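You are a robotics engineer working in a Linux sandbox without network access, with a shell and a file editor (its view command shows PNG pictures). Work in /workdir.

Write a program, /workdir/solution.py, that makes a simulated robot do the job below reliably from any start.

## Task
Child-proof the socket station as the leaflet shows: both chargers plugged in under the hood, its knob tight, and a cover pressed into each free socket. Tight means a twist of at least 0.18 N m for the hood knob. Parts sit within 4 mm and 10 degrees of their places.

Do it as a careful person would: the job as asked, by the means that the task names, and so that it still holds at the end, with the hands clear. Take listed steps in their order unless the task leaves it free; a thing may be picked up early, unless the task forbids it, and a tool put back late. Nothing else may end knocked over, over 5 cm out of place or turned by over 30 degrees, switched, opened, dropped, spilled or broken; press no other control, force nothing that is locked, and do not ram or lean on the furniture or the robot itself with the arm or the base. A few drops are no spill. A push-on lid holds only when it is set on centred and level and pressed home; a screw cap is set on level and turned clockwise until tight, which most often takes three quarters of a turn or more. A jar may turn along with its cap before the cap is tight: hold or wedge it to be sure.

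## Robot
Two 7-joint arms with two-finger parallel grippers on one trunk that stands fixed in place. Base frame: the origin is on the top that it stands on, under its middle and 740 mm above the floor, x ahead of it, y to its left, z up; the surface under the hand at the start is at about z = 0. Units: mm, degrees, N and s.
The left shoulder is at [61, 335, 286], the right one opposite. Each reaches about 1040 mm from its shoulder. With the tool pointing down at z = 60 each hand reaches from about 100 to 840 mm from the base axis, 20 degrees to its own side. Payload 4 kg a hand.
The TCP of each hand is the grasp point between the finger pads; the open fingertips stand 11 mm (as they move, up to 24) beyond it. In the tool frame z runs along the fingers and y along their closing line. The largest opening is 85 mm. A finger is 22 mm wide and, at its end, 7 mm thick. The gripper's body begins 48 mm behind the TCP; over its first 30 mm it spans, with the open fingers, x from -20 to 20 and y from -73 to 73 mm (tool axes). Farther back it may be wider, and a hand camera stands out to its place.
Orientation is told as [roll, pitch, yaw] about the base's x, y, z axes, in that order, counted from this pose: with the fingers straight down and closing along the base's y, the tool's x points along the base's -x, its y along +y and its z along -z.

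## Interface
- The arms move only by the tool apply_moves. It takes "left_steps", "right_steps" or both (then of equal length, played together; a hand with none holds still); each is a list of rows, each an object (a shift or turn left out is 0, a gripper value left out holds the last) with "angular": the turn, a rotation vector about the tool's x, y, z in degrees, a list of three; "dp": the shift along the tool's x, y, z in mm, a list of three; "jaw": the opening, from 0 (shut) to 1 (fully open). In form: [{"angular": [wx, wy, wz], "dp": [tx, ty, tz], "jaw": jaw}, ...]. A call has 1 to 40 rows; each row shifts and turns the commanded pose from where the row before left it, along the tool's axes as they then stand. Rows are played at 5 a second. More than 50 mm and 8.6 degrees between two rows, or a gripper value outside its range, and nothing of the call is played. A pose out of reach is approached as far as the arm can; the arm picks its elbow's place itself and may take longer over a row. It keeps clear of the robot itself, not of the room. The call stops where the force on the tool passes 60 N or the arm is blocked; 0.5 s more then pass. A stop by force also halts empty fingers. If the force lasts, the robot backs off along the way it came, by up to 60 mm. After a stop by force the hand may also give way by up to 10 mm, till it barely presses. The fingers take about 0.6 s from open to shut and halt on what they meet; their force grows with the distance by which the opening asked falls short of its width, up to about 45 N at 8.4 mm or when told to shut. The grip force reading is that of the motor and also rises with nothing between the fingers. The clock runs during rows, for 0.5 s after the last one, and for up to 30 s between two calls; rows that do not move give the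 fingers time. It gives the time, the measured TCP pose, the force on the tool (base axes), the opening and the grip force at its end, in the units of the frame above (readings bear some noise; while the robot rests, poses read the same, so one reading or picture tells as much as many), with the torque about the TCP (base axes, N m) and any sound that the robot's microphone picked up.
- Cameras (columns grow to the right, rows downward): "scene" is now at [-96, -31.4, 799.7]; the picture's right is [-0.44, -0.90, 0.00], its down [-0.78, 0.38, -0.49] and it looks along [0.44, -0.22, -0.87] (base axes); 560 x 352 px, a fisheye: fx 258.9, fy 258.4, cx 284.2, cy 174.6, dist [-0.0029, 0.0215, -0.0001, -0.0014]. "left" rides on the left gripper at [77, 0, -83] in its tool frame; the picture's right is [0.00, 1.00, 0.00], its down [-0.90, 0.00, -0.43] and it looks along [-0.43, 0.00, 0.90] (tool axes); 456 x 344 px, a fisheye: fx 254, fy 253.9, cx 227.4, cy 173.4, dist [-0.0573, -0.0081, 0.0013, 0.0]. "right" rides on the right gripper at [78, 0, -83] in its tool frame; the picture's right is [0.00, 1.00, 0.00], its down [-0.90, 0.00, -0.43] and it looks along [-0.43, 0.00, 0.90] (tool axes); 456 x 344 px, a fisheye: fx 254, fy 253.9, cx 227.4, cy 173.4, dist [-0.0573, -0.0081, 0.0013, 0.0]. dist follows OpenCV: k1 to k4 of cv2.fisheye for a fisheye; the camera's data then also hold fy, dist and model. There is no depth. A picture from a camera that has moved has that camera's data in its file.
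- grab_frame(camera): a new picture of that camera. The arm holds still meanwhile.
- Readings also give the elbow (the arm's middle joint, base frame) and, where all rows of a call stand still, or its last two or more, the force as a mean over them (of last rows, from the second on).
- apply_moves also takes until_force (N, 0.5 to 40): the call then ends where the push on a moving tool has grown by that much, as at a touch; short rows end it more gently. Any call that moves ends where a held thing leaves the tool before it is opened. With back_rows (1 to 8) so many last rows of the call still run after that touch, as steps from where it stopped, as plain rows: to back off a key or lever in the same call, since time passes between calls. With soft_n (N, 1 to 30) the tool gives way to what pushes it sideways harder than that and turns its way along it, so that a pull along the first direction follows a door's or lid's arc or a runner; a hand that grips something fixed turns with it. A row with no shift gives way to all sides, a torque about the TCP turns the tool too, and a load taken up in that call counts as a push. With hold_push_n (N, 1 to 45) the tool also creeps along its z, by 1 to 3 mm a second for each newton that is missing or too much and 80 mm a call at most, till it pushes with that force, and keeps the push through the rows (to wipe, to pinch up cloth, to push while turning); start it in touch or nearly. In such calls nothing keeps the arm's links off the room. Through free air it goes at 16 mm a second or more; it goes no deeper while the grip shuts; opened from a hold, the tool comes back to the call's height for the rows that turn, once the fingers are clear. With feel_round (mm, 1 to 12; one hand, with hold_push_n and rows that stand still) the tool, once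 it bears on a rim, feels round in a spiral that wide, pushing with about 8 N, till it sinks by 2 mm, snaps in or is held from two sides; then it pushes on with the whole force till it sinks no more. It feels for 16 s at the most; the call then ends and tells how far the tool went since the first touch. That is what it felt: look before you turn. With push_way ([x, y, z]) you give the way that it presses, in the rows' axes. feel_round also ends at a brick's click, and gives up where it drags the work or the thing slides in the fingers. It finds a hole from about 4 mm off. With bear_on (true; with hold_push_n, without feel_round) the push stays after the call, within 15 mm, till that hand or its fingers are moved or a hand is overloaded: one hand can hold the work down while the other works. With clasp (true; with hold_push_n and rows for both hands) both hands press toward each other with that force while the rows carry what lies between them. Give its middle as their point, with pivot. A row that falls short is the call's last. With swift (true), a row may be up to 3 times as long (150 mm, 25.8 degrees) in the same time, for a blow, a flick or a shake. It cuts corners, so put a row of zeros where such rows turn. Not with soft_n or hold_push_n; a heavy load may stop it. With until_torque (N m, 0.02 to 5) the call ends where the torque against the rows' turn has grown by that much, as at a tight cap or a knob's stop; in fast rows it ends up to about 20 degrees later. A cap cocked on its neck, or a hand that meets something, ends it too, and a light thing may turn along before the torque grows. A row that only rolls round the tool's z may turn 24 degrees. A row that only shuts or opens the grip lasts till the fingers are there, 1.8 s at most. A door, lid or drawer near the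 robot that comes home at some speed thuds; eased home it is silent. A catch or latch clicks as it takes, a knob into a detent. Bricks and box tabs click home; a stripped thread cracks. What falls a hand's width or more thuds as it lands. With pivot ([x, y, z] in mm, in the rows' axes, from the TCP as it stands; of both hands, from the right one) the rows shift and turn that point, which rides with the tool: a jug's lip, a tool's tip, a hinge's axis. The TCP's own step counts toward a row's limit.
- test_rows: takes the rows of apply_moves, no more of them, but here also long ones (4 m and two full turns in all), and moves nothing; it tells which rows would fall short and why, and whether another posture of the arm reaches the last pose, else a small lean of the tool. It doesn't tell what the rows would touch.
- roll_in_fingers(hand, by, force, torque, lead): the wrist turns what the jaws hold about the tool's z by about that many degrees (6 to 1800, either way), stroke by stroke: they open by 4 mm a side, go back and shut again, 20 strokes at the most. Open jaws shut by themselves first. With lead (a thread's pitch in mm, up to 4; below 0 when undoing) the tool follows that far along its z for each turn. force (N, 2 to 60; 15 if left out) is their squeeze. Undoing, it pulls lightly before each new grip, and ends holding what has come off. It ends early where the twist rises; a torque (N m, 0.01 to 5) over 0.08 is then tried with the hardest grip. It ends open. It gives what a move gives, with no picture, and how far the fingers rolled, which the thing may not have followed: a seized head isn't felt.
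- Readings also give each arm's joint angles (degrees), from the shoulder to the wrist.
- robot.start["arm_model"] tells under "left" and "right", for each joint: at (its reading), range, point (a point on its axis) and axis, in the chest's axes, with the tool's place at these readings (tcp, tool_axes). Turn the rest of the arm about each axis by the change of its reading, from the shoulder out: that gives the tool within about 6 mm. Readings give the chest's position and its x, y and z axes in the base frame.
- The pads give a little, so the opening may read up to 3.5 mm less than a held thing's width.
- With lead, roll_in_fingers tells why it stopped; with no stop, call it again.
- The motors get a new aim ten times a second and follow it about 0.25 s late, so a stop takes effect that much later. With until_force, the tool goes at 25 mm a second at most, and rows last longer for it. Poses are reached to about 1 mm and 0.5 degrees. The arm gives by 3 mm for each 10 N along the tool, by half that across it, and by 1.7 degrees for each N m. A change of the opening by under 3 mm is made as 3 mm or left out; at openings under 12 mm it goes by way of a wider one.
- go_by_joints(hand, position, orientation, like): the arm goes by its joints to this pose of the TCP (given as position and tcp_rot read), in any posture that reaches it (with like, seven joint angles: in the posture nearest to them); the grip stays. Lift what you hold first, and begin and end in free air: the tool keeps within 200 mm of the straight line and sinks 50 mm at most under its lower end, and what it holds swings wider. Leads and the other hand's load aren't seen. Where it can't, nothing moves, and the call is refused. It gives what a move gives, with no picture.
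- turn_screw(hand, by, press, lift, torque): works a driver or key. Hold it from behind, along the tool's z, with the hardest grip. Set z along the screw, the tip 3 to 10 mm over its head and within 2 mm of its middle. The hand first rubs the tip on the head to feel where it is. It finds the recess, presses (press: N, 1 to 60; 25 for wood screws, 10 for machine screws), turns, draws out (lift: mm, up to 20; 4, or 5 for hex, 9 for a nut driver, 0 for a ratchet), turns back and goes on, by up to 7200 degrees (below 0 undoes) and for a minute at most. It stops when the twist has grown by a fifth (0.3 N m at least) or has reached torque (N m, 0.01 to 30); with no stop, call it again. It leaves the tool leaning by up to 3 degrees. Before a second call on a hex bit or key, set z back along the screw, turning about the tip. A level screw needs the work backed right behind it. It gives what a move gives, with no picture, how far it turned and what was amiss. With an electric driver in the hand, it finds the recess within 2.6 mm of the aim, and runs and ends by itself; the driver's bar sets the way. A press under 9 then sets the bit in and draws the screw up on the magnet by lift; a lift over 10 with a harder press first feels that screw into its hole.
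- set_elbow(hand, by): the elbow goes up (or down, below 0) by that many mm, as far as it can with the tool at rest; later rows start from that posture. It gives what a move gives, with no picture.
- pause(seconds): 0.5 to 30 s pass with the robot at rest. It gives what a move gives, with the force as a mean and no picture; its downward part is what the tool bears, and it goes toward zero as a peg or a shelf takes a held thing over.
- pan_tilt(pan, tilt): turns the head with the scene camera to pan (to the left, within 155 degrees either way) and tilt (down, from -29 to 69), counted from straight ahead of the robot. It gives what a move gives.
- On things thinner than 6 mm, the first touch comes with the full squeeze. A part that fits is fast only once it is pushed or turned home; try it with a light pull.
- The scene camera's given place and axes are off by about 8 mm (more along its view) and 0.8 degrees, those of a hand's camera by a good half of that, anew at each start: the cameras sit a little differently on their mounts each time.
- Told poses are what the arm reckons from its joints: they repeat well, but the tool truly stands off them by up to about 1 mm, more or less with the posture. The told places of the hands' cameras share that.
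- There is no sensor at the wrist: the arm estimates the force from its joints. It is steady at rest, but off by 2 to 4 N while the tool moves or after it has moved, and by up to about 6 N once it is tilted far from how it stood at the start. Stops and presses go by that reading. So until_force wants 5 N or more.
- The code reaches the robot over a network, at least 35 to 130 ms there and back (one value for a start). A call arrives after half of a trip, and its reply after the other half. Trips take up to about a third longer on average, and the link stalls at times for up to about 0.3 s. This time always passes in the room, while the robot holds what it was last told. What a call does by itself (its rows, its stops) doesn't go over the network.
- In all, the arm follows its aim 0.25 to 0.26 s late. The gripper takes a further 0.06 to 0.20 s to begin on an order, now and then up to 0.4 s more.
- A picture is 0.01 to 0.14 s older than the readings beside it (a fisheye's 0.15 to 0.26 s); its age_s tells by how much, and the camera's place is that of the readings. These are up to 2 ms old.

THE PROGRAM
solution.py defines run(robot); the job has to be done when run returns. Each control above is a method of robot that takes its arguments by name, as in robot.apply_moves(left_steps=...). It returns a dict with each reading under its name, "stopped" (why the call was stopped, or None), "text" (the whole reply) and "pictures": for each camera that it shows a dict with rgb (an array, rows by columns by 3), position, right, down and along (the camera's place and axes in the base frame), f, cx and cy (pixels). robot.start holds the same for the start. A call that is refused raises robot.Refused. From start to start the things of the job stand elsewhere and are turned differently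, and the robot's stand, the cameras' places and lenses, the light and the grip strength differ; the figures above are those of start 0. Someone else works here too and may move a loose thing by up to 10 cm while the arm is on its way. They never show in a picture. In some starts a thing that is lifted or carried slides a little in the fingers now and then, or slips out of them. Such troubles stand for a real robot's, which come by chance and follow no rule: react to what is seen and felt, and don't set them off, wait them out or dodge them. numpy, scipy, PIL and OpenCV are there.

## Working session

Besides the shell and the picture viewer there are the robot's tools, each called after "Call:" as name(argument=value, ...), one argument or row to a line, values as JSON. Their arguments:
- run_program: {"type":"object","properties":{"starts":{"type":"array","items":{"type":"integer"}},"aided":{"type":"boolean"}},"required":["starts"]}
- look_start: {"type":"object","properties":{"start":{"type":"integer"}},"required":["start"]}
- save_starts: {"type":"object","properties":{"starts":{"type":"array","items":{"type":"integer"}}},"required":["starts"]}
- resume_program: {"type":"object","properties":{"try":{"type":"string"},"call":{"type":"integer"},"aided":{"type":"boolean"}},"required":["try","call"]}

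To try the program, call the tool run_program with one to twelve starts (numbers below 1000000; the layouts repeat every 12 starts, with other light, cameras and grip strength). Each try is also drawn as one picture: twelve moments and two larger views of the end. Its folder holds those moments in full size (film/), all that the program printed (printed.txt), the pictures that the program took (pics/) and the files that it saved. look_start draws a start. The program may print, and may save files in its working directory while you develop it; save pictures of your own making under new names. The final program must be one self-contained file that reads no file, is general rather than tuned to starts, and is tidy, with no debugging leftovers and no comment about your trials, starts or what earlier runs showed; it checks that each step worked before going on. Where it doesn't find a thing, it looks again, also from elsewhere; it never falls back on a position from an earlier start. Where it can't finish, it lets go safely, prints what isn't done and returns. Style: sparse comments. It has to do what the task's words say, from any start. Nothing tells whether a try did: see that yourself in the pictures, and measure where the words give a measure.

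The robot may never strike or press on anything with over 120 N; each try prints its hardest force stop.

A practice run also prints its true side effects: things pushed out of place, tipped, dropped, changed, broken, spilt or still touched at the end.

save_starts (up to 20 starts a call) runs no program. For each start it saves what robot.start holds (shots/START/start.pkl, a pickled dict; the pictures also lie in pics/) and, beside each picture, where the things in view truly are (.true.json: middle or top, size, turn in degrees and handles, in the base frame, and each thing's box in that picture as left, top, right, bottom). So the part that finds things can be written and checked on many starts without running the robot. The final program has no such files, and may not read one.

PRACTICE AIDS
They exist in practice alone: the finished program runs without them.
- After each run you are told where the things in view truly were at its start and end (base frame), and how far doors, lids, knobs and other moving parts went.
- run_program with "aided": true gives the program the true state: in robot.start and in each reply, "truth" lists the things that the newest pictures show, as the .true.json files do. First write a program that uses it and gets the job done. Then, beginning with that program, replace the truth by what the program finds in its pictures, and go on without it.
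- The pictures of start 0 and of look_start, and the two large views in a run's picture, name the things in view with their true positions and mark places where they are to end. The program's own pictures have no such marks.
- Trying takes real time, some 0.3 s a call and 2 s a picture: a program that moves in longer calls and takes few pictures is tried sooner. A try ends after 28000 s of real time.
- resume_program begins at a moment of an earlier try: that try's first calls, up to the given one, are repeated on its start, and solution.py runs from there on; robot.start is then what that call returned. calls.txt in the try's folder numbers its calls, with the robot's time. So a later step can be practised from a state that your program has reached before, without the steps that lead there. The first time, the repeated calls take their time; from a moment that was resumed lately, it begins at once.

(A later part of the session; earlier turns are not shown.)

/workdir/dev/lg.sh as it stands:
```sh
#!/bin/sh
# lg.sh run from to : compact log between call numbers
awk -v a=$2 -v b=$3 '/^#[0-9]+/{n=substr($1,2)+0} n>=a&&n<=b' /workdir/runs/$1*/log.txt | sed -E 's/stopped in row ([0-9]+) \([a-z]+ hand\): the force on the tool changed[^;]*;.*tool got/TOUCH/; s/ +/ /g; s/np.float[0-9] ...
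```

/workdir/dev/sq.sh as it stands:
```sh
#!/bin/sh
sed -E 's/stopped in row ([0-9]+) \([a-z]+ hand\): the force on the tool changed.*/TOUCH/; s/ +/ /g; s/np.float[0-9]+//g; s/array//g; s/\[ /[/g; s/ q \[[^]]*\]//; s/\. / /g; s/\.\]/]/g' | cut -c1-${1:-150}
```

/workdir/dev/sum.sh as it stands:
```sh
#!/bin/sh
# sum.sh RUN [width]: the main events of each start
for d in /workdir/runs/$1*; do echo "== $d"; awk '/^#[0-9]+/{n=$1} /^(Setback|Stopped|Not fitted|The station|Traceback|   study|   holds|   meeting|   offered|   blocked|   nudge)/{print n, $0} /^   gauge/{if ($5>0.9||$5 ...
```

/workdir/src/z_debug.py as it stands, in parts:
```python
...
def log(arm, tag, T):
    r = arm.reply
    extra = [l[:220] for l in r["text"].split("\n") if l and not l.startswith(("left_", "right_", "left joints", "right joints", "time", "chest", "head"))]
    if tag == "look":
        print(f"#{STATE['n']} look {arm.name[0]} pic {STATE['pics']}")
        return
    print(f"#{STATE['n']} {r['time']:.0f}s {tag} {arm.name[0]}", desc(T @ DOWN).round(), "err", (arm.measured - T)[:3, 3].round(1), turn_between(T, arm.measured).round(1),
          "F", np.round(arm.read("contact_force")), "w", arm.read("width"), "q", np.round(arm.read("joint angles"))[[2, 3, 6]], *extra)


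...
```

```bash
cd /workdir && dev/sum.sh 025_start22 150; dev/sum.sh 025_start27 150 | grep -v "study.*\] 0.[0-3][0-9]* |"; grep -n "force on the tool passed\|60 N\|stopped" runs/025_start2[27]/log.txt | grep -v "force on the tool changed" | dev/sq.sh 330
```

```text
== /workdir/runs/025_start22
#86 Setback: the charger slipped out of the fingers.
#135 study charger pic 27 [367.43 191.99 20.36] [395.66 191.48 18.84 149.86 88.73 -18.41] 0.77 | mine-true [0.4 0.1 0.6] yaw 50.0 tilt 90
#135 holds [(103.76618661836515), (103.56480487509566)]
#148 Setback: the right hand cannot get to where it is needed.
#189 study charger pic 37 [343.97 -77.75 20.23] [341.24 -60.35 18.06 15.06 89.25 -45.46] 0.74 | mine-true [-0.1 -0.4 0.2] yaw 120.0 tilt 90
#210 gauge miss -2.2 slid 1.3 tipped 0.4
#289 Setback: the cover slipped out of the fingers.
#327 study cover pic 58 [210.59 -123.53 5.98] [215.46 -124.96 16.39 106.29 81.32 -93.29] 0.8 | mine-true [0.9 -0.5 0.5] yaw -93.0 tilt 92
#327 holds [(inf), (inf)]
#333 nudge [247.14 -122.97 37.93 0 0 180 ] [184.81 -122.97 37.93] 0.0
#335 Setback: the cover lay where it could not be gripped.
#375 study cover pic 67 [160.99 -125.56 5.75] [160.97 -126.06 11.92 -179.96 -0.09 179.82] 0.89 | mine-true [1 -0.1 -0.6] yaw -2.0 tilt 180
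#375 holds [(7.195925018753745), (12.035245004427436)]
#392 meeting [0 0 25 0 0 75] 6.334939459170725 0.0 [420.63 0.53 240 92.85 -26.86 -0.47]
#397 offered pic 71 [0.47 0.23 -1.82 0.58 -0.14 -0 ] 0.7 | mine-true [-0.5 0.5 0.6] yaw 180.0 tilt 93
#402 offered pic 73 [-0.11 0.33 -0.76 0.65 -0.56 -0 ] 0.62 | mine-true [-0.7 0.6 0.5] yaw 180.0 tilt 93
#431 probes 3
#488 Setback: the cover slipped out of the fingers.
#529 study cover pic 92 [130.8 -71.01 6.44] [130.29 -70.26 11.78 179.6 -0.07 71.4 ] 0.83 | mine-true [0.3 -0.3 -0.7] yaw -111.0 tilt 180
#529 holds [(7.369558668175147), (12.18480157420266)]
#548 meeting [0 0 25 0 0 165] 6.286852241312328 0.0 [419.93 -0.07 239.83 93.25 24.72 1.51]
#553 offered pic 96 [0.27 -0.14 0.43 1.14 -0.22 -0 ] 0.74 | mine-true [0.1 -1.1 -0.2] yaw -179.0 tilt 93
#558 offered pic 98 [-0.02 -0.35 0.01 0.84 -0.14 -0 ] 0.78 | mine-true [0.2 -1.2 -0.1] yaw -179.0 tilt 93
#571 gauge miss -6.1 slid 1.7 tipped 2.4
#642 Setback: the cover slipped out of the fingers.
#676 study cover pic 115 [238.57 -189.25 38.7 ] [239.84 -187.7 44.18 -38.9 0.11 173.41] 0.89 | mine-true [0.9 0.2 0 ] yaw -8.0 tilt 39
#694 gauge miss 0.6 slid 2.1 tipped 1.0
#734 probes 10
#789 probes 3
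#812 Setback: the hood slipped out of the fingers.
#840 study hood pic 133 [329.67 190.65 27.94] [329.53 163.72 26.2 -89.44 -0.22 -4.34] 0.89 | mine-true [0.4 0.6 -0.6] yaw 95.0 tilt 90
#840 holds [(2.564991179670753), (2.564991179670753)]
#856 meeting [-1.29 0 51.24 0 -6 0 ] 4.723737366168917 0.5625 [379.92 0.27 189.87 -34.06 -14.06 131.8 ]
#861 offered pic 137 [-0.79 -1.36 -0.55 -1.58 -0.06 0.34] 0.69 | mine-true [0.1 -0.9 -0.2] yaw -148.0 tilt 38
#866 offered pic 139 [0.52 -0.51 -0.38 -1.67 -0.02 0.22] 0.66 | mine-true [0.2 -1.3 -0.5] yaw -148.0 tilt 38
#899 Setback: the knob slipped out of the fingers.
#931 study knob pic 150 [269.88 182.49 10.46] [269.32 183.2 17.79 176.69 0.07 92.52] 0.87 | mine-true [0.8 0.2 -0.2] yaw 135.0 tilt 180
#931 holds [(inf), (10.695357539127203)]
#953 meeting [0 0 27.88 0 0 -90 ] 6.109129807438323 0.0 [420.5 0.07 240.01 -93.9 18.41 -12.57]
#958 offered pic 154 [4.27 -0.11 -3 -0.73 -2.66 0 ] 0.6 | mine-true [1.1 -0.8 -0.4] yaw -8.0 tilt 93
#963 offered pic 156 [-0.03 -0.1 -1.02 -0.55 1.65 -0 ] 0.69 | mine-true [0.7 -0.7 -0.3] yaw -8.0 tilt 93
#991 The station is child-proofed.
== /workdir/runs/025_start27
#86 Setback: the charger slipped out of the fingers.
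#178 blocked it found no way there; nothing moved {'hand': 'right', 'position': [270.8713065118781, 303.2910017695464, 130.0], 'orientation': [0.0, -1
#358 Setback: the left arm was stopped on its way.
#581 study charger pic 111 [65 38.44 20.55] [36.66 8.77 103.9 -177.31 4.4 -148.5 ] 0.49 | mine-true [-256.3 -183.2 74.4] yaw 174.0 tilt 90
#740 Setback: no loose charger is in sight.
#787 study charger pic 150 [271.19 183.94 21.12] [303.5 188.81 18.37 -141.8 89.12 22.45] 0.8 | mine-true [-1.6 -0.1 0.2] yaw 174.0 tilt 90
#787 holds [(inf), (inf)]
#789 nudge [323.97 193.97 39.94 0 0 -90 ] [260.22 193.97 39.94] 12.252272825545932
#791 Setback: the charger lay where it could not be gripped.
#842 study charger pic 158 [233.67 187.77 20.78] [237.15 189.9 18.62 -162.59 87.97 1.39] 0.75 | mine-true [-0.9 0.1 0.2] yaw 163.0 tilt 90
#842 holds [(inf), (inf)]
#844 nudge [257.66 195.14 39.78 0 0 -90 ] [193.9 195.14 39.78] 12.173434961149795
#846 Setback: the charger lay where it could not be gripped.
#895 study charger pic 166 [148.93 202.76 20.61] [169.46 190.77 18.44 142.75 88.95 -53.71] 0.83 | mine-true [-0.6 0 0.3] yaw 163.0 tilt 90
#895 holds [(inf), (inf)]
#897 nudge [188.68 186.12 39.96 0 0 165 ] [127.1 202.62 39.96] 1.858610758213557
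#899 Setback: the charger lay where it could not be gripped.
#951 study charger pic 174 [78.01 215.8 21.1 ] [96.96 209.61 18.46 -158.9 89.14 6.09] 0.8 | mine-true [-1.1 -0.4 0.3] yaw 164.0 tilt 90
#951 holds [(inf), (106.28215585428173)]
#964 Setback: the right hand cannot get to where it is needed.
#1006 study charger pic 184 [355.03 -84.42 20.53] [360.42 -60.82 18.25 38.51 -89.65 67 ] 0.92 | mine-true [-0.5 1.1 0.3] yaw -75.0 tilt 90
#1069 Setback: the cover slipped out of the fingers.
#1165 Setback: the cover is not where it was.
#1202 study cover pic 213 [239.77 197.01 6.59] [237.43 202.52 11.09 45.93 -2.59 36.67] 0.98 | mine-true [-0.2 -0.6 -1 ] yaw 34.0 tilt 46
#1225 Setback: the cover slipped out of the fingers.
#1265 study cover pic 223 [379.44 -192.34 5.05] [378.47 -191.4 12.22 179.91 -0.31 -46.65] 0.89 | mine-true [0.5 -1.4 -0.3] yaw -47.0 tilt 180
#1265 holds [(6.905911985563742), (7.313417469720458)]
#1281 Setback: the cover slipped out of the fingers.
#1318 study cover pic 233 [360.63 -96.96 4.95] [359.58 -96.38 12.07 -179.67 0.17 164.81] 0.92 | mine-true [-0.4 -1.4 -0.4] yaw -16.0 tilt 180
#1318 holds [(7.029970666394334), (7.050126398287695)]
#1336 meeting [0 0 25 0 0 -30] 6.394948957966672 0.0 [420.3 -0.02 240.05 92.81 -26.7 -0.85]
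#1341 offered pic 237 [-0.11 -0.13 -0.37 0.49 0.21 0 ] 0.79 | mine-true [0.2 -0.3 0.1] yaw 179.0 tilt 92
#1346 offered pic 239 [-0.34 -0.22 -0.38 -0.21 0.97 -0.01] 0.71 | mine-true [0.1 -0.2 -0.2] yaw 179.0 tilt 92
#1430 Setback: the cover slipped out of the fingers.
#1466 study cover pic 256 [256.97 -316.55 5.29] [256.44 -315.4 12.21 179.64 -0.19 162.52] 0.91 | mine-true [-0.6 -1.4 -0.3] yaw 163.0 tilt 180
#1466 holds [(10.23790788395771), (inf)]
#1484 meeting [0 0 25 0 0 0] 6.304967471636821 0.0 [419.91 -0.03 240.21 93.09 24.39 1.65]
#1489 offered pic 260 [0.26 -0.25 -0.48 1.06 0.15 0 ] 0.81 | mine-true [0 -0 -0] yaw 1.0 tilt 93
#1494 offered pic 262 [0.04 -0.74 -1.07 0.33 0.39 0 ] 0.75 | mine-true [-0.2 0.6 -0.4] yaw 1.0 tilt 93
#1499 Setback: the right hand cannot get to where it is needed.
#1545 study cover pic 270 [362.14 -62.66 4.45] [361.06 -61.14 14.71 -0.09 0.39 112.26] 0.95 | mine-true [0.1 -1.1 -0.8] yaw -60.0 tilt 0
#1640 Setback: the hood slipped out of the fingers.
#1668 study hood pic 289 [262.92 70.26 62.92] [271.22 78.08 59.79 -10.57 -22.51 114.61] 0.91 | mine-true [-0 -1.4 -0.5] yaw 21.0 tilt 25
#1711 Setback: the knob slipped out of the fingers.
#1747 study knob pic 302 [472.83 134.08 10.37] [472.41 134.15 18.36 179.77 -0.36 173.17] 0.84 | mine-true [1.4 -0.8 0.4] yaw 11.0 tilt 180
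#1747 holds [(3.4758846492179782), (3.4758846492179782)]
#1767 meeting [0 0 27.88 0 0 -15 ] 6.346037982257487 0.0 [420.29 -0.01 239.4 92.82 24.36 1.32]
#1772 offered pic 306 [-0.31 -0.38 0.46 -0.18 0.14 -0 ] 0.71 | mine-true [-0.1 -1.4 -0 ] yaw -178.0 tilt 93
#1777 offered pic 308 [0.06 0.44 -1.76 -1.33 0.7 -0.01] 0.72 | mine-true [0.3 -0.6 0.5] yaw -178.0 tilt 93
#1807 The station is child-proofed.
runs/025_start22/log.txt:261:#230 449s push r [296 119 75 -0 0 -180] err [3.4 4.1 21.1] [0.8 0.2 -0 ] F [-1 0 -1] w 0.0 heard: snap stops so far: 1, the hardest at 60 N stopped in row 2 (right hand): the force on the tool passed its limit at 60 N (the readings are from after the stop); the commanded pose is now the measured one
runs/025_start22/log.txt:262:#231 450s push r [300 124 96 -1 0 -180] err [0 0 0] [0.1 0 0.1] F [-1 1 -2] w 0.0 stops so far: 1, the hardest at 60 N
runs/025_start22/log.txt:264:#232 451s push r [300 123 156 0 0 -180] err [-0.5 0.5 0 ] [0.1 0.4 -0.1] F [0 1 -1] w 0.0 stops so far: 1, the hardest at 60 N
runs/025_start22/log.txt:266:#233 453s jaw r [300 123 156 0 0 -180] err [-0.6 0.5 0 ] [0.1 0.4 -0.1] F [0 1 -1] w 43.7 stops so far: 1, the hardest at 60 N
runs/025_start22/log.txt:268:#234 458s swing r [260 234 128 0 0 -85] err [-0.2 0.1 -0.5] [-0.2 -0.1 0.2] F [0 -0 0] w 43.7 stops so far: 1, the hardest at 60 N
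runs/025_start22/log.txt:276:#238 460s push r [260 234 88 0 0 -84] err [-0 -0.4 0.1] [-0.2 -0.1 0.3] F [-0 1 0] w 43.7 stops so far: 1, the hardest at 60 N
runs/025_start22/log.txt:277:#239 462s push r [260 234 58 0 0 -84] err [0.3 -0.1 -0.3] [-0.2 -0.1 0.3] F [-0 0 0] w 43.7 stops so far: 1, the hardest at 60 N
runs/025_start22/log.txt:280:#242 465s jaw r [260 234 58 0 0 -84] err [-0.3 0.2 0.2] [-0.2 0 -0.1] F [0 1 0] w 33.9 stops so far: 1, the hardest at 60 N
runs/025_start22/log.txt:282:#245 468s push r [260 234 82 0 0 -84] err [0.2 0.1 0.1] [-0.2 0 -0.1] F [0 1 -2] w 33.9 stops so far: 1, the hardest at 60 N
runs/025_start22/log.txt:283:#246 469s push r [260 234 122 0 0 -84] err [-0.1 0.3 0.2] [-0.2 0 -0.1] F [-0 1 -2] w 33.9 stops so far: 1, the hardest at 60 N
runs/025_start22/log.txt:284:#247 470s push r [260 234 160 0 0 -84] err [-0.4 0.3 -0.5] [-0.2 -0.1 -0.1] F [0 1 0] w 33.9 stops so far: 1, the hardest at 60 N
runs/025_start22/log.txt:285:#248 475s swing r [240 123 160 0 -0 -180] err [0.1 0 0.5] [0.1 0.1 -0.3] F [1 2 -2] w 33.9 stops so far: 1, the hardest at 60 N
runs/025_start22/log.txt:286:#249 476s push r [240 123 140 0 -0 -180] err [0.2 -0.2 0.1] [0 -0 0.1] F [-0 1 -2] w 33.9 stops so far: 1, the hardest at 60 N
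runs/025_start22/log.txt:289:#252 479s push r [233 127 95 0 1 -180] err [-0 0.1 0 ] [-0 -0.3 0.1] F [-1 0 -0] w 33.9 stops so far: 1, the hardest at 60 N
runs/025_start22/log.txt:292:#254 482s push r [234 128 89 0 0 180] err [-0.1 0 0.2] [0 0.1 -0 ] F [0 2 -2] w 33.9 stops so far: 1, the hardest at 60 N
runs/025_start22/log.txt:293:#255 483s push r [240 122 88 0 -0 -180] err [-0.4 -0.2 0.5] [-0.1 0.1 -0.4] F [-1 2 -1] w 33.9 stops so far: 1, the hardest at 60 N
runs/025_start22/log.txt:295:#257 486s push r [240 123 75 0 0 -180] err [0 0.1 4.9] [0 0 0] F [-1 -1 11] w 33.9 stops so far: 1, the hardest at 60 N
runs/025_start22/log.txt:296:#258 488s push r [240 122 73 0 0 -180] err [0.4 0.6 3.6] [0.2 -0 0 ] F [-0 1 7] w 33.9 stops so far: 1, the hardest at 60 N
runs/025_start22/log.txt:298:#259 489s push r [240 122 68 0 0 -180] err [0.4 0.6 7.2] [0.1 -0 0 ] F [-1 -1 14] w 33.9 stops so far: 1, the hardest at 60 N
runs/025_start22/log.txt:299:#260 490s push r [240 122 65 0 0 -180] err [0.5 1.1 10.6] [0.1 -0 0 ] F [-2 -2 20] w 33.9 stops so far: 1, the hardest at 60 N
runs/025_start22/log.txt:300:#261 491s push r [239 121 61 0 0 -180] err [0.7 1.6 13.2] [0.3 0.2 0.1] F [-1 -3 24] w 33.9 stops so far: 1, the hardest at 60 N
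runs/025_start22/log.txt:301:#262 492s push r [239 120 58 0 0 -180] err [0.7 2.3 12.2] [0.2 0.2 0 ] F [0 -2 22] w 33.9 heard: snap stops so far: 1, the hardest at 60 N
runs/025_start22/log.txt:302:#263 494s push r [240 123 70 0 0 -180] err [0 0 0] [0.1 0.1 0 ] F [1 1 1] w 33.9 stops so far: 1, the hardest at 60 N
runs/025_start22/log.txt:303:#264 495s jaw r [240 123 70 0 0 -180] err [0 0 -0.1] [0.1 0.1 0 ] F [1 1 1] w 42.8 stops so far: 1, the hardest at 60 N
runs/025_start22/log.txt:304:#265 496s push r [240 123 130 0 0 -180] err [0.2 0.5 0.6] [0.2 0.2 0 ] F [1 1 -2] w 42.8 stops so far: 1, the hardest at 60 N
runs/025_start22/log.txt:308:#268 502s jaw r [240 123 130 0 0 -180] err [0.2 0.5 0.3] [0.1 0.1 0 ] F [1 1 -2] w 45.6 stops so far: 1, the hardest at 60 N
runs/025_start22/log.txt:310:#269 504s push r [240 123 160 0 0 -180] err [0.2 0.3 0.9] [0.2 0.2 0 ] F [-0 0 -1] w 45.6 stops so far: 1, the hardest at 60 N
runs/025_start22/log.txt:311:#270 506s swing r [291 -122 160 2 -2 -179] err [0.3 0.1 0.1] [0.1 -0 0 ] F [1 2 -1] w 45.6 stops so far: 1, the hardest at 60 N
runs/025_start22/log.txt:312:#271 509s swing r [342 -367 160 0 -6 -179] err [-0.2 -0.3 -0.1] [0.2 -0.1 0 ] F [2 2 -0] w 45.6 stops so far: 1, the hardest at 60 N
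runs/025_start22/log.txt:313:#272 510s push r [342 -367 118 0 -6 -179] err [-0 -0 -0] [0.2 -0.1 -0.1] F [1 1 0] w 45.6 stops so far: 1, the hardest at 60 N
runs/025_start22/log.txt:320:#276 513s push r [342 -367 78 0 -6 -179] err [-0.6 -0.3 0.2] [0.2 -0.1 -0.4] F [0 0 -1] w 45.6 stops so far: 1, the hardest at 60 N
runs/025_start22/log.txt:321:#277 515s push r [342 -367 48 0 -6 -179] err [-0.3 0.2 -0.7] [0.2 -0.1 0.1] F [1 0 -1] w 45.6 stops so far: 1, the hardest at 60 N
runs/025_start22/log.txt:324:#280 517s jaw r [342 -367 48 0 -6 -179] err [-0.2 0.2 -0.5] [0.2 -0.1 0.1] F [1 1 -0] w 32.5 stops so far: 1, the hardest at 60 N
runs/025_start22/log.txt:326:#283 520s push r [342 -367 72 0 -6 -179] err [0.3 0.2 -0.3] [0.2 -0.1 0.1] F [-0 1 -2] w 32.5 stops so far: 1, the hardest at 60 N
runs/025_start22/log.txt:327:#284 521s push r [342 -367 112 0 -6 -179] err [-0.3 0.2 0.4] [0.2 -0.1 0.1] F [1 0 -1] w 32.5 stops so far: 1, the hardest at 60 N
runs/025_start22/log.txt:328:#285 526s swing r [309 -231 124 16 6 173] err [-0.1 0.2 -0.6] [-0.3 -0.3 -0.1] F [2 -0 -1] w 32.5 stops so far: 1, the hardest at 60 N
runs/025_start22/log.txt:329:#286 530s swing r [277 -95 136 0 29 165] err [-0 0.2 -0.3] [-0.2 0 0 ] F [-0 -0 -0] w 32.5 stops so far: 1, the hardest at 60 N
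runs/025_start22/log.txt:330:#287 531s jaw r [277 -95 136 0 29 165] err [0.1 0.1 -0.3] [-0.2 0 0 ] F [-0 -0 -0] w 41.2 heard: thud stops so far: 1, the hardest at 60 N
runs/025_start22/log.txt:331:#289 534s jaw r [277 -95 136 0 29 165] err [0.1 0.1 -0.3] [-0.2 0 0 ] F [-0 -0 -0] w 0.0 stops so far: 1, the hardest at 60 N
runs/025_start22/log.txt:333:#290 535s push r [277 -95 150 0 29 165] err [-0.2 -0.4 0.7] [-0 -0 0.1] F [-0 1 -2] w 0.0 stops so far: 1, the hardest at 60 N
runs/025_start22/log.txt:334:#291 539s swing r [283 -63 225 16 12 -161] err [-0.1 0 0.3] [0 0.1 0.2] F [1 0 -1] w 0.0 stops so far: 1, the hardest at 60 N
runs/025_start22/log.txt:335:#292 543s swing r [290 -30 300 0 0 -120] err [-0.2 0.3 -0.1] [-0.2 -0 0.3] F [1 1 -2] w 0.0 stops so far: 1, the hardest at 60 N
runs/025_start22/log.txt:336:#293 547s swing r [430 -420 500 0 0 180] err [-0.4 -0.7 0.4] [0 0 -0.2] F [0 1 -0] w 0.0 stops so far: 1, the hardest at 60 N
runs/025_start22/log.txt:337:#297 553s swing r [290 -30 300 0 0 -120] err [0.2 0.1 0.2] [-0.1 -0.2 -0.1] F [1 0 -1] w 0.0 stops so far: 1, the hardest at 60 N
runs/025_start22/log.txt:338:#298 554s jaw r [290 -30 300 0 0 -120] err [0.1 0.5 0.2] [-0 -0.2 -0.1] F [1 1 -1] w 84.8 stops so far: 1, the hardest at 60 N
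runs/025_start22/log.txt:339:#299 557s swing r [226 91 244 3 6 -128] err [-0 0.5 -0.5] [-0.1 -0.1 0.2] F [1 0 0] w 84.8 stops so far: 1, the hardest at 60 N
< truncated lines 141-484 >
...[358 23 229 -54 5 -35] err [-0.1 0.5 -0.2] [0.2 -0 0.2] F [0 -3 -2] w 50.1 stops so far: 1, the hardest at 60 N
runs/025_start22/log.txt:974:#857 1500s swing r [347 -81 300 -35 -19 135] err [-0.4 0.6 -0.3] [0 -0.2 -0.3] F [2 0 1] w 70.0 stops so far: 1, the hardest at 60 N
runs/025_start22/log.txt:978:#862 1505s push r [356 -55 264 -37 -19 136] err [-0.4 -0.4 -0.4] [-0 -0.1 -0.1] F [-2 1 0] w 70.0 stops so far: 1, the hardest at 60 N
runs/025_start22/log.txt:982:#867 1510s push r [367 -28 230 -37 -19 136] err [0.7 -0.3 -0.2] [-0.1 -0.1 0 ] F [-1 1 1] w 70.0 stops so far: 1, the hardest at 60 N
runs/025_start22/log.txt:983:#868 1511s jaw r [367 -28 230 -37 -19 136] err [0.6 -0.5 -0.2] [-0.1 -0.1 -0.1] F [-1 1 1] w 54.0 stops so far: 1, the hardest at 60 N
runs/025_start22/log.txt:984:#869 1513s jaw l [358 23 229 -54 5 -35] err [0 0.5 -0.2] [0.1 -0 0.3] F [1 -3 -1] w 76.7 stops so far: 1, the hardest at 60 N
runs/025_start22/log.txt:985:#870 1515s push l [404 80 282 -54 5 -35] err [-0.2 0.3 0 ] [0.1 -0.1 0.3] F [1 -3 -2] w 76.7 stops so far: 1, the hardest at 60 N
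runs/025_start22/log.txt:986:#871 1524s swing l [430 420 500 0 0 180] err [0 -0.1 -0.3] [0 0 0.2] F [0 -1 0] w 76.7 stops so far: 1, the hardest at 60 N
runs/025_start22/log.txt:987:#872 1526s swing r [320 47 199 -24 -19 165] err [-0.1 0.1 -0.1] [0.2 0.1 -0.1] F [1 1 1] w 54.0 stops so far: 1, the hardest at 60 N
runs/025_start22/log.txt:988:#873 1529s swing r [272 123 169 -0 -6 -180] err [-0.3 0.2 -0.3] [0.1 -0 -0.2] F [2 1 1] w 54.0 stops so far: 1, the hardest at 60 N
runs/025_start22/log.txt:991:#876 1531s push r [273 123 152 -0 -6 -180] err [-0 0.1 -0.2] [0.1 0 -0.2] F [2 1 0] w 54.0 stops so far: 1, the hardest at 60 N
runs/025_start22/log.txt:994:#878 1539s jaw r [272 124 85 -0 -6 -180] err [0 0 -0.1] [0 0 0] F [0 1 0] w 70.0 stops so far: 1, the hardest at 60 N
runs/025_start22/log.txt:995:#879 1541s push r [272 124 145 -0 -6 -180] err [0.6 -0.2 0.1] [0.1 0 0 ] F [2 1 -2] w 70.0 stops so far: 1, the hardest at 60 N
runs/025_start22/log.txt:999:#882 1544s jaw r [272 124 145 -0 -6 -180] err [0.5 -0.2 -0.2] [0 0 0] F [2 1 -2] w 44.0 stops so far: 1, the hardest at 60 N
runs/025_start22/log.txt:1001:#883 1548s swing r [217 323 98 0 0 125] err [-0.2 0.2 0.2] [-0.1 0.1 0 ] F [1 1 -0] w 44.0 stops so far: 1, the hardest at 60 N
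runs/025_start22/log.txt:1004:#887 1551s push r [216 320 58 0 0 125] err [-0.2 0.1 -0.6] [-0.2 0.1 -0.1] F [2 2 1] w 44.0 stops so far: 1, the hardest at 60 N
runs/025_start22/log.txt:1005:#888 1553s push r [216 320 28 0 0 125] err [0.1 -0.2 0 ] [-0.1 0.1 -0.1] F [2 1 1] w 44.0 stops so far: 1, the hardest at 60 N
runs/025_start22/log.txt:1008:#891 1555s jaw r [216 320 28 0 0 125] err [-0 -0.3 0.2] [-0.1 0.1 -0.1] F [2 1 1] w 29.7 stops so far: 1, the hardest at 60 N
runs/025_start22/log.txt:1010:#894 1558s push r [216 320 52 0 0 125] err [-0.2 0 -0.1] [-0.1 0.1 -0.1] F [1 -0 -2] w 29.7 stops so far: 1, the hardest at 60 N
runs/025_start22/log.txt:1011:#895 1559s push r [216 320 92 0 0 125] err [0.3 0.2 -0.8] [-0.1 0.1 -0.1] F [2 2 -1] w 29.7 stops so far: 1, the hardest at 60 N
runs/025_start22/log.txt:1012:#896 1562s swing r [256 176 183 0 -2 150] err [-0 -0.4 -0 ] [0.2 -0 0 ] F [2 1 -1] w 29.7 stops so far: 1, the hardest at 60 N
runs/025_start22/log.txt:1013:#897 1563s jaw r [256 176 183 0 -2 150] err [-0.1 -0.3 -0.2] [0.2 -0 0 ] F [2 1 -1] w 38.4 heard: thud stops so far: 1, the hardest at 60 N
runs/025_start22/log.txt:1014:#899 1566s jaw r [256 176 183 0 -2 150] err [-0 -0.3 -0.2] [0.2 -0 0 ] F [2 1 -1] w 0.0 stops so far: 1, the hardest at 60 N
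runs/025_start22/log.txt:1016:#900 1567s push r [256 176 183 -0 -2 150] err [-0.1 0 0 ] [0 0 0] F [2 1 -1] w 0.0 stops so far: 1, the hardest at 60 N
runs/025_start22/log.txt:1017:#901 1573s swing r [290 -30 300 0 0 -120] err [-0.3 -0.1 -0.5] [-0.1 0.1 0 ] F [2 1 -1] w 0.0 stops so far: 1, the hardest at 60 N
runs/025_start22/log.txt:1018:#902 1576s swing r [430 -420 500 0 0 180] err [-0.3 -0.3 -0.2] [0.2 0 -0 ] F [2 0 -0] w 0.0 stops so far: 1, the hardest at 60 N
runs/025_start22/log.txt:1019:#906 1582s swing l [290 30 300 0 0 120] err [-0.3 -0.3 0.2] [-0 -0.1 -0.1] F [-0 -2 1] w 76.7 stops so far: 1, the hardest at 60 N
runs/025_start22/log.txt:1020:#907 1584s jaw l [290 30 300 0 0 120] err [-0.1 -0.2 0.2] [-0 -0.1 -0.1] F [-0 -2 1] w 85.1 stops so far: 1, the hardest at 60 N
runs/025_start22/log.txt:1021:#908 1591s swing l [265 169 189 0 12 -105] err [-0.3 0.7 -0.2] [0.1 0 0 ] F [0 -2 2] w 85.1 stops so far: 1, the hardest at 60 N
runs/025_start22/log.txt:1023:#911 1594s jaw l [265 169 189 0 12 -105] err [-0.3 0.5 -0.2] [0.1 0 0 ] F [0 -2 2] w 85.1 stops so far: 1, the hardest at 60 N
runs/025_start22/log.txt:1024:#912 1597s swing l [274 188 160 -17 -10 -113] err [0.5 -0 0.2] [-0.1 0.1 -0.2] F [0 -3 -0] w 85.1 stops so far: 1, the hardest at 60 N
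runs/025_start22/log.txt:1025:#913 1600s swing l [284 207 130 0 -35 -120] err [-0.3 -0.1 0.3] [0 0.1 0.2] F [1 -4 -1] w 85.1 stops so far: 1, the hardest at 60 N
runs/025_start22/log.txt:1026:#914 1602s push l [284 207 84 0 -35 -120] err [-0.5 -0.1 0.2] [-0 0.1 0.1] F [1 -2 -1] w 85.1 stops so far: 1, the hardest at 60 N
runs/025_start22/log.txt:1028:#917 1604s push l [284 207 130 0 -35 -120] err [-0.1 0.2 0.6] [0 0.2 0.2] F [1 -3 -2] w 85.1 stops so far: 1, the hardest at 60 N
runs/025_start22/log.txt:1029:#918 1606s swing l [274 200 130 8 -17 179] err [-0.4 -0.4 -0.4] [0.1 0.2 0.3] F [2 -2 1] w 85.1 stops so far: 1, the hardest at 60 N
runs/025_start22/log.txt:1030:#919 1608s swing l [264 193 130 0 -5 120] err [-0.2 0.1 0.1] [-0.1 0.1 0.1] F [1 -2 0] w 85.1 stops so far: 1, the hardest at 60 N
runs/025_start22/log.txt:1031:#920 1609s push l [264 193 89 0 -5 120] err [-0.6 0 -0.3] [-0.1 -0 0 ] F [1 -1 1] w 85.1 stops so far: 1, the hardest at 60 N
runs/025_start22/log.txt:1033:#923 1613s swing l [276 193 89 0 -5 60] err [-0.4 0.5 -0.4] [-0.1 0.2 -0.1] F [1 -2 1] w 85.1 stops so far: 1, the hardest at 60 N
runs/025_start22/log.txt:1035:#926 1616s push l [276 193 130 0 -5 60] err [-0.1 -0.5 0.3] [-0 0.2 -0.2] F [0 -1 0] w 85.1 stops so far: 1, the hardest at 60 N
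runs/025_start22/log.txt:1036:#927 1619s swing l [283 198 130 12 -12 142] err [0.4 0.2 0.1] [-0.1 0.1 0.2] F [0 -1 1] w 85.1 stops so far: 1, the hardest at 60 N
runs/025_start22/log.txt:1037:#928 1622s swing l [290 203 130 0 -35 -135] err [0 0.2 0.4] [0 -0.2 0.2] F [1 -3 -0] w 85.1 stops so far: 1, the hardest at 60 N
runs/025_start22/log.txt:1038:#929 1623s push l [290 203 84 0 -35 -135] err [0.1 0.1 -0 ] [0.1 -0.2 0.2] F [0 -2 -2] w 85.1 stops so far: 1, the hardest at 60 N
runs/025_start22/log.txt:1044:#932 1634s push l [290 203 130 0 -35 -135] err [-0.5 -0.2 0 ] [0.1 -0.1 0.2] F [0 -3 -1] w 85.1 stops so far: 1, the hardest at 60 N
runs/025_start22/log.txt:1045:#933 1636s swing l [290 116 215 9 -17 168] err [0.1 0.4 -0.1] [-0 -0.1 0 ] F [1 -3 1] w 85.1 stops so far: 1, the hardest at 60 N
runs/025_start22/log.txt:1046:#934 1638s swing l [290 30 300 0 0 120] err [0.2 -0.3 0.5] [-0.1 0.2 0.1] F [-0 -2 0] w 85.1 stops so far: 1, the hardest at 60 N
runs/025_start22/log.txt:1047:#935 1642s swing l [430 420 500 0 0 180] err [-0.3 0.3 0.5] [-0.2 0.3 -0.1] F [0 -2 1] w 85.1 stops so far: 1, the hardest at 60 N
runs/025_start22/log.txt:1048:#936 1646s swing r [290 -30 300 0 0 -120] err [-0.5 0.5 -0.1] [-0.1 0 -0.2] F [2 0 0] w 0.0 stops so far: 1, the hardest at 60 N
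runs/025_start22/log.txt:1049:#937 1647s jaw r [290 -30 300 0 0 -120] err [-0.3 0.4 0 ] [0 0.1 -0.2] F [2 0 0] w 44.5 stops so far: 1, the hardest at 60 N
runs/025_start22/log.txt:1051:#938 1652s swing r [279 79 215 2 -7 -104] err [-0.3 0.3 -0.3] [0.1 -0.2 -0.3] F [2 -0 -0] w 44.5 stops so far: 1, the hardest at 60 N
runs/025_start22/log.txt:1052:#939 1654s swing r [269 188 130 3 -15 -88] err [-0.3 -0.5 -0.6] [-0.1 -0 -0.1] F [2 0 0] w 44.5 stops so far: 1, the hardest at 60 N
runs/025_start22/log.txt:1053:#940 1655s push r [269 188 97 3 -15 -88] err [-0.2 -0.5 -0.6] [-0.1 0.1 -0.1] F [2 0 0] w 44.5 stops so far: 1, the hardest at 60 N
runs/025_start22/log.txt:1056:#944 1657s push r [266 188 72 3 -15 -88] err [-0 -0.3 -0 ] [-0.1 0.1 -0.1] F [2 1 1] w 44.5 stops so far: 1, the hardest at 60 N
runs/025_start22/log.txt:1057:#945 1660s push r [268 188 27 3 -15 -88] err [0.3 0.2 0.2] [-0.1 0.1 -0.1] F [1 -1 1] w 44.5 stops so far: 1, the hardest at 60 N
runs/025_start22/log.txt:1060:#948 1663s jaw r [268 188 27 3 -15 -88] err [0.2 0.3 0.6] [-0.1 0.1 -0.1] F [1 -1 1] w 29.7 stops so far: 1, the hardest at 60 N
runs/025_start22/log.txt:1061:#949 1664s push r [267 188 51 3 -15 -88] err [-0 -0.2 -0 ] [-0.1 0.1 -0.1] F [1 1 -2] w 29.7 stops so far: 1, the hardest at 60 N
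runs/025_start22/log.txt:1062:#950 1666s push r [267 188 91 3 -15 -88] err [-0 -0.1 0.3] [-0.1 0.1 -0.1] F [1 0 0] w 29.7 stops so far: 1, the hardest at 60 N
runs/025_start22/log.txt:1063:#951 1667s jaw l [430 420 500 0 0 180] err [0 -0.1 0.2] [-0.2 0.2 -0.1] F [0 -2 1] w 43.7 stops so far: 1, the hardest at 60 N
runs/025_start22/log.txt:1064:#952 1669s push r [267 188 230 3 -15 -88] err [0.1 -0.1 0.7] [-0.1 0.1 -0.1] F [1 0 -0] w 29.7 stops so far: 1, the hardest at 60 N
runs/025_start22/log.txt:1065:#953 1675s swing r [423 -11 239 -91 -19 -177] err [0.5 0.1 0 ] [0 0.1 0.1] F [-2 -0 0] w 28.8 stops so far: 1, the hardest at 60 N
runs/025_start22/log.txt:1067:#954 1680s swing l [444 115 232 -102 -71 -0] err [-0.2 -0.1 0.3] [0.1 0.1 -0 ] F [-2 -5 -5] w 43.7 stops so far: 1, the hardest at 60 N
runs/025_start22/log.txt:1071:#959 1685s push l [434 68 235 -101 -71 2] err [-0.1 0.2 -0 ] [-0.1 0.3 0.2] F [-2 -4 -5] w 43.7 stops so far: 1, the hardest at 60 N
runs/025_start22/log.txt:1075:#964 1690s push l [428 24 237 -102 -71 1] err [0.7 0.1 -0.2] [-0 0.1 -0 ] F [-1 -3 -4] w 43.7 stops so far: 1, the hardest at 60 N
runs/025_start22/log.txt:1076:#965 1691s jaw l [428 24 237 -102 -71 1] err [0.2 0.4 0.1] [0.1 0.1 -0 ] F [-2 -3 -3] w 29.7 stops so far: 1, the hardest at 60 N
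runs/025_start22/log.txt:1077:#966 1692s jaw r [423 -11 239 -91 -19 -177] err [-0.3 -0.3 -0.1] [0 0.2 0.1] F [-0 -0 1] w 50.1 stops so far: 1, the hardest at 60 N
runs/025_start22/log.txt:1078:#967 1695s push r [427 -101 237 -91 -19 -177] err [0.3 0.2 0.4] [0 0.2 0.1] F [-0 1 1] w 50.1 stops so far: 1, the hardest at 60 N
runs/025_start22/log.txt:1079:#968 1700s swing r [430 -420 500 0 0 180] err [-0.4 -0.8 0.5] [0.2 0 -0 ] F [2 2 -2] w 50.1 stops so far: 1, the hardest at 60 N
runs/025_start22/log.txt:1080:#969 1702s swing l [389 49 215 -66 -52 -57] err [0 0.1 -0 ] [0.1 0.3 -0.1] F [1 -4 -3] w 29.7 stops so far: 1, the hardest at 60 N
runs/025_start22/log.txt:1081:#970 1704s swing l [349 73 192 -45 -22 -80] err [-0.5 -0.2 0.1] [-0.3 0.1 -0.2] F [2 -3 -1] w 29.7 stops so far: 1, the hardest at 60 N
runs/025_start22/log.txt:1082:#971 1706s swing l [310 98 169 -24 -2 -86] err [-0.2 0.4 0.5] [0.1 0 -0.1] F [1 -3 0] w 29.7 stops so far: 1, the hardest at 60 N
runs/025_start22/log.txt:1083:#972 1708s swing l [271 123 146 0 0 -90] err [-0.2 0.1 0.1] [0.1 0.2 -0.2] F [1 -2 1] w 29.7 stops so far: 1, the hardest at 60 N
runs/025_start22/log.txt:1086:#975 1711s push l [270 123 131 0 0 -90] err [-0.1 0.1 0.1] [0.2 0 -0.2] F [0 -2 1] w 29.7 stops so far: 1, the hardest at 60 N
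runs/025_start22/log.txt:1089:#977 1762s roll l [270 123 116 -0 -1 90] err [0 0 0] [0 0 0] F [0 -1 1] w 44.5 stops so far: 1, the hardest at 60 N fingers rolled: 720.0 strokes: 5
runs/025_start22/log.txt:1090:#978 1811s roll l [270 122 114 1 0 -90] err [0 0 0] [0 0 0] F [0 -2 1] w 44.5 stops so far: 1, the hardest at 60 N fingers rolled: 720.0 strokes: 5
runs/025_start22/log.txt:1091:#979 1877s roll l [270 122 112 0 -1 -28] err [0 0 0] [0 0 0] F [-0 -2 -0] w 44.5 stops so far: 1, the hardest at 60 N fingers rolled: 684.0 strokes: 6 stopped: the twist at the wrist rose to the torque asked for
runs/025_start22/log.txt:1092:#980 1878s jaw l [270 122 112 0 -1 -28] err [0 0 0] [0.1 0 0 ] F [-0 -3 0] w 29.7 stops so far: 1, the hardest at 60 N
runs/025_start22/log.txt:1093:#981 1880s push l [270 122 112 0 -1 -30] err [0 0 0] [0.1 -0 -0.5] F [-0 -2 0] w 29.1 stops so far: 1, the hardest at 60 N
runs/025_start22/log.txt:1094:#982 1880s push l [270 122 112 0 -1 -32] err [0.1 0 0 ] [0.2 -0 -0.7] F [-0 -2 1] w 29.1 stops so far: 1, the hardest at 60 N
runs/025_start22/log.txt:1095:#983 1881s push l [270 122 112 0 -1 -34] err [0.1 -0.1 0 ] [0.1 0.3 -0.7] F [0 -2 2] w 29.1 stops so far: 1, the hardest at 60 N
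runs/025_start22/log.txt:1096:#984 1882s push l [270 122 112 0 -1 -36] err [0 -0.1 0 ] [0.1 -0.1 -0.7] F [-1 -2 1] w 29.1 stops so far: 1, the hardest at 60 N
runs/025_start22/log.txt:1097:#985 1884s jaw l [270 122 112 0 -1 -36] err [0 -0.1 -0.1] [0.1 -0.2 -0.1] F [-0 -2 1] w 44.5 stops so far: 1, the hardest at 60 N
runs/025_start22/log.txt:1099:#986 1885s push l [270 122 172 0 -1 -36] err [0.2 -0.1 0.2] [0.1 -0.3 -0.1] F [0 -1 0] w 44.5 stops so far: 1, the hardest at 60 N
runs/025_start22/log.txt:1102:#989 1887s push l [271 122 172 0 -2 -36] err [0 0 0] [0 0 0] F [0 -2 1] w 44.5 stops so far: 1, the hardest at 60 N
runs/025_start22/log.txt:1103:#990 1894s swing l [290 30 300 0 0 120] err [0.3 -0.1 0.1] [0.1 -0.2 0.2] F [0 -2 0] w 44.5 stops so far: 1, the hardest at 60 N
runs/025_start22/log.txt:1104:#991 1898s swing l [430 420 500 0 0 180] err [0 0.6 0.5] [-0.1 -0.1 0.2] F [0 -2 -0] w 44.5 stops so far: 1, the hardest at 60 N
runs/025_start27/log.txt:373:#358 755s swing l [347 399 98 0 -35 -75] err [12.7 -22.5 -0.7] [13 -0.9 22 ] F [1 -1 -1] w 85.3 the left forearm leant on something, up to 57 N stops so far: 1 stopped (left hand): the arm was blocked (forearm on something outside); the commanded pose is now the measured one
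runs/025_start27/log.txt:374:Setback: the left arm was stopped on its way.
runs/025_start27/log.txt:375:#359 756s push l [360 376 147 3 -35 -102] err [-0.5 0.1 -46 ] [0.1 -0 0.2] F [1 -1 -0] w 85.3 the left forearm leant on something, up to 19 N stops so far: 2 stopped in row 2 (left hand): the arm was blocked; the commanded pose is now the measured one
runs/025_start27/log.txt:1113:#1049 2107s push r [236 121 71 -0 0 -180] err [2.7 4.5 23.7] [0.5 0.1 -0 ] F [-0 0 2] w 0.0 heard: snap stops so far: 3, the hardest at 70 N stopped in row 2 (right hand): the force on the tool passed its limit at 70 N (the readings are from after the stop); the commanded pose is now the measured on
runs/025_start27/log.txt:1387:#1281 2492s swing l [400 -88 200 49 -26 141] err [0 0.2 -0.2] [0.2 0.1 0.2] F [-3 1 -2] w 0.0 heard: thud stops so far: 3, the hardest at 70 N stopped (left hand): the held thing left the tool; the commanded pose is now the measured one
runs/025_start27/log.txt:1919:#1795 3565s roll r [269 124 113 2 -0 -130] err [0 0 0] [0 0 0] F [-3 1 -0] w 44.4 stops so far: 3, the hardest at 70 N fingers rolled: 684.0 strokes: 7 stopped: the twist at the wrist rose to the torque asked for
```

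```bash
cd /workdir && sed -i 's/"time", "chest", "head"))/"time", "chest", "head", "stops so far"))/' src/z_debug.py && sed -i 's/s\/ +\/ \/g; s\/np.float/s\/stops so far: [0-9]+(, the hardest at [0-9]+ N)?\/\/; s\/ +\/ \/g; s\/np.float/' dev/lg.sh dev/sq.sh && dev/lg.sh 025_start22 211 231 125; dev/lg.sh 025_start27 1040 1050 125
```

```text
#211 423s push r [295. 128. 91. -0. 40. 180.] err [0.2 0.2 -0.1] [0. 0. 0.1] F [-1. 0. -2.] w 33.9 q [3. 104. -132.]
#212 424s push r [289. 123. 90. -0. 40. -180.] err [0.2 0.7 0.7] [0.1 -0.2 0.2] F [-1. 1. -0.] w 33.9 q [3. 105. -133.]
#213 426s push r [289. 123. 76. -0. 40. -180.] err [0.8 0.5 2.9] [0.1 0.2 0.2] F [1. -1. 6.] w 33.9 q [4. 105. -135.]
 probe [0. 0. 0.] 8.0 8.0
#214 427s jaw r [289. 123. 76. -0. 40. -180.] err [0.7 0.5 2.8] [0.2 0.2 0.1] F [-0. -0. 1.] w 42.8 q [4. 105. -135.]
#215 429s push r [289. 123. 136. -0. 40. -180.] err [0.6 -0.2 0.2] [0.1 0.2 0.2] F [-1. 1. -2.] w 42.8 q [2. 104. -126.]
#217 look r pic 41
 sits charger [1.06 0.1 3.3 0. 0. 0.13] 0.97 | mine-true [1.6 0. -4.2] yaw 180.0 tilt 1
#218 431s jaw r [289. 123. 136. -0. 40. -180.] err [0.7 -0.2 0.1] [0.2 -0.2 0.1] F [-2. 0. -1.] w 0.0 q [2. 104. -126.]
#219 432s push r [289. 123. 160. -0. 40. -180.] err [0.1 -0.1 -0.1] [0.1 -0.2 0.2] F [-0. 1. -1.] w 0.0 q [1. 103. -123.]
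#220 435s swing r [295. 123. 160. 8. 21. 179.] err [0.3 0.4 -0.5] [0. 0. -0.2] F [-1. -0. -0.] w 0.0 q [0. 87. -91.]
#221 437s swing r [300. 123. 160. 0. 0. -180.] err [0. 0.1 0.1] [-0.1 0.2 -0.2] F [-1. -0. -0.] w 0.0 q [0. 86. -62.]
#222 438s push r [300. 123. 136. 0. 0. -180.] err [-0.1 -0.4 -0.2] [-0.2 0.2 -0.2] F [-1. 1. 0.] w 0.0 q [0. 87. -62.]
#223 439s push r [300. 123. 116. 0. 0. -180.] err [0.1 0.1 -0.6] [-0.2 0.2 -0.2] F [1. 0. 2.] w 0.0 q [0. 88. -62.]
#224 442s push r [300. 123. 94. 0. 0. -180.] err [-0.5 1.5 8.2] [0.1 0.1 -0.2] F [0. 1. 0.] w 0.0 q [0. 89. -62.] TOUCH
#225 443s push r [300. 125. 93. -0. 0. -180.] err [0. 0.4 8.3] [0.2 0.1 -0. ] F [-2. -2. 13.] w 0.0 q [0. 90. -62.]
#226 444s push r [299. 124. 88. -0. 0. -180.] err [0.6 0.8 13.7] [0.2 0.1 -0. ] F [-4. -5. 24.] w 0.0 q [0. 90. -62.]
#227 446s push r [298. 123. 85. -0. 0. -180.] err [1.4 1.8 16.7] [0.4 0.2 -0. ] F [-3. -5. 29.] w 0.0 q [0. 90. -62.]
#228 447s push r [298. 122. 82. -0. 0. -180.] err [2.1 2.9 19.6] [0.5 0.3 -0. ] F [-2. -5. 33.] w 0.0 q [0. 90. -62.]
#229 448s push r [297. 121. 79. -0. 0. -180.] err [2.8 4. 22.9] [0.7 0.4 -0. ] F [-3. -5. 38.] w 0.0 q [0. 90. -62.]
#230 449s push r [296. 119. 75. -0. 0. -180.] err [3.4 4.1 21.1] [0.8 0.2 -0. ] F [-1. 0. -1.] w 0.0 q [-0. 91. -62.] heard: 
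#231 450s push r [300. 124. 96. -1. 0. -180.] err [0. 0. 0.] [0.1 0. 0.1] F [-1. 1. -2.] w 0.0 q [-0. 91. -62.] 
 press top 6.2 True 0.5
#1040 2095s push r [239. 124. 116. 0. 0. -180.] err [0.4 0.1 -0.2] [-0.2 0.1 -0. ] F [-2. 0. 1.] w 0.0 q [0. 94. -68.] 
#1041 2097s push r [239. 124. 94. 0. 0. -180.] err [-0.2 1.1 10.7] [0.3 0.1 -0. ] F [-1. 1. 1.] w 0.0 q [-0. 95. -68.] TOUCH
#1042 2099s push r [239. 125. 96. -0. 0. -180.] err [0. 0.2 5. ] [0. 0.1 -0.1] F [-2. 1. 9.] w 0.0 q [-0. 95. -68.] 
#1043 2100s push r [239. 125. 89. -0. 0. -180.] err [0.3 1.7 11.1] [0.3 0.1 -0.1] F [-3. 0. 19.] w 0.0 q [-0. 95. -68.] 
#1044 2101s push r [238. 125. 84. -0. 0. -180.] err [0.4 2.6 15.5] [0.4 0.1 -0.1] F [-4. -2. 27.] w 0.0 q [-0. 95. -68.] 
#1045 2102s push r [238. 124. 81. -0. 0. -180.] err [0.7 3. 19.1] [0.5 0.2 -0.1] F [-4. -4. 34.] w 0.0 q [-0. 95. -68.] 
#1046 2103s push r [237. 124. 78. -0. 0. -180.] err [1.1 3.8 21.7] [0.5 0.2 -0.1] F [-4. -5. 38.] w 0.0 q [-0. 95. -68.] 
#1047 2104s push r [237. 123. 75. -0. 0. -180.] err [1.7 4.7 24.8] [0.7 0.3 -0.1] F [-4. -5. 43.] w 0.0 q [-0. 95. -68.] 
#1048 2106s push r [237. 122. 72. -0. 0. -180.] err [2. 5.6 27.6] [0.9 0.3 -0.1] F [-4. -5. 48.] w 0.0 q [-0. 96. -68.] 
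#1049 2107s push r [236. 121. 71. -0. 0. -180.] err [2.7 4.5 23.7] [0.5 0.1 -0. ] F [-0. 0. 2.] w 0.0 q [-0. 96. -68.] heard:
#1050 2108s push r [239. 125. 95. -1. 0. -180.] err [-0.1 0. 0. ] [0.1 0.1 -0. ] F [-0. 1. 1.] w 0.0 q [-0. 96. -68.] 
 press top 8.7 True -0.7
```

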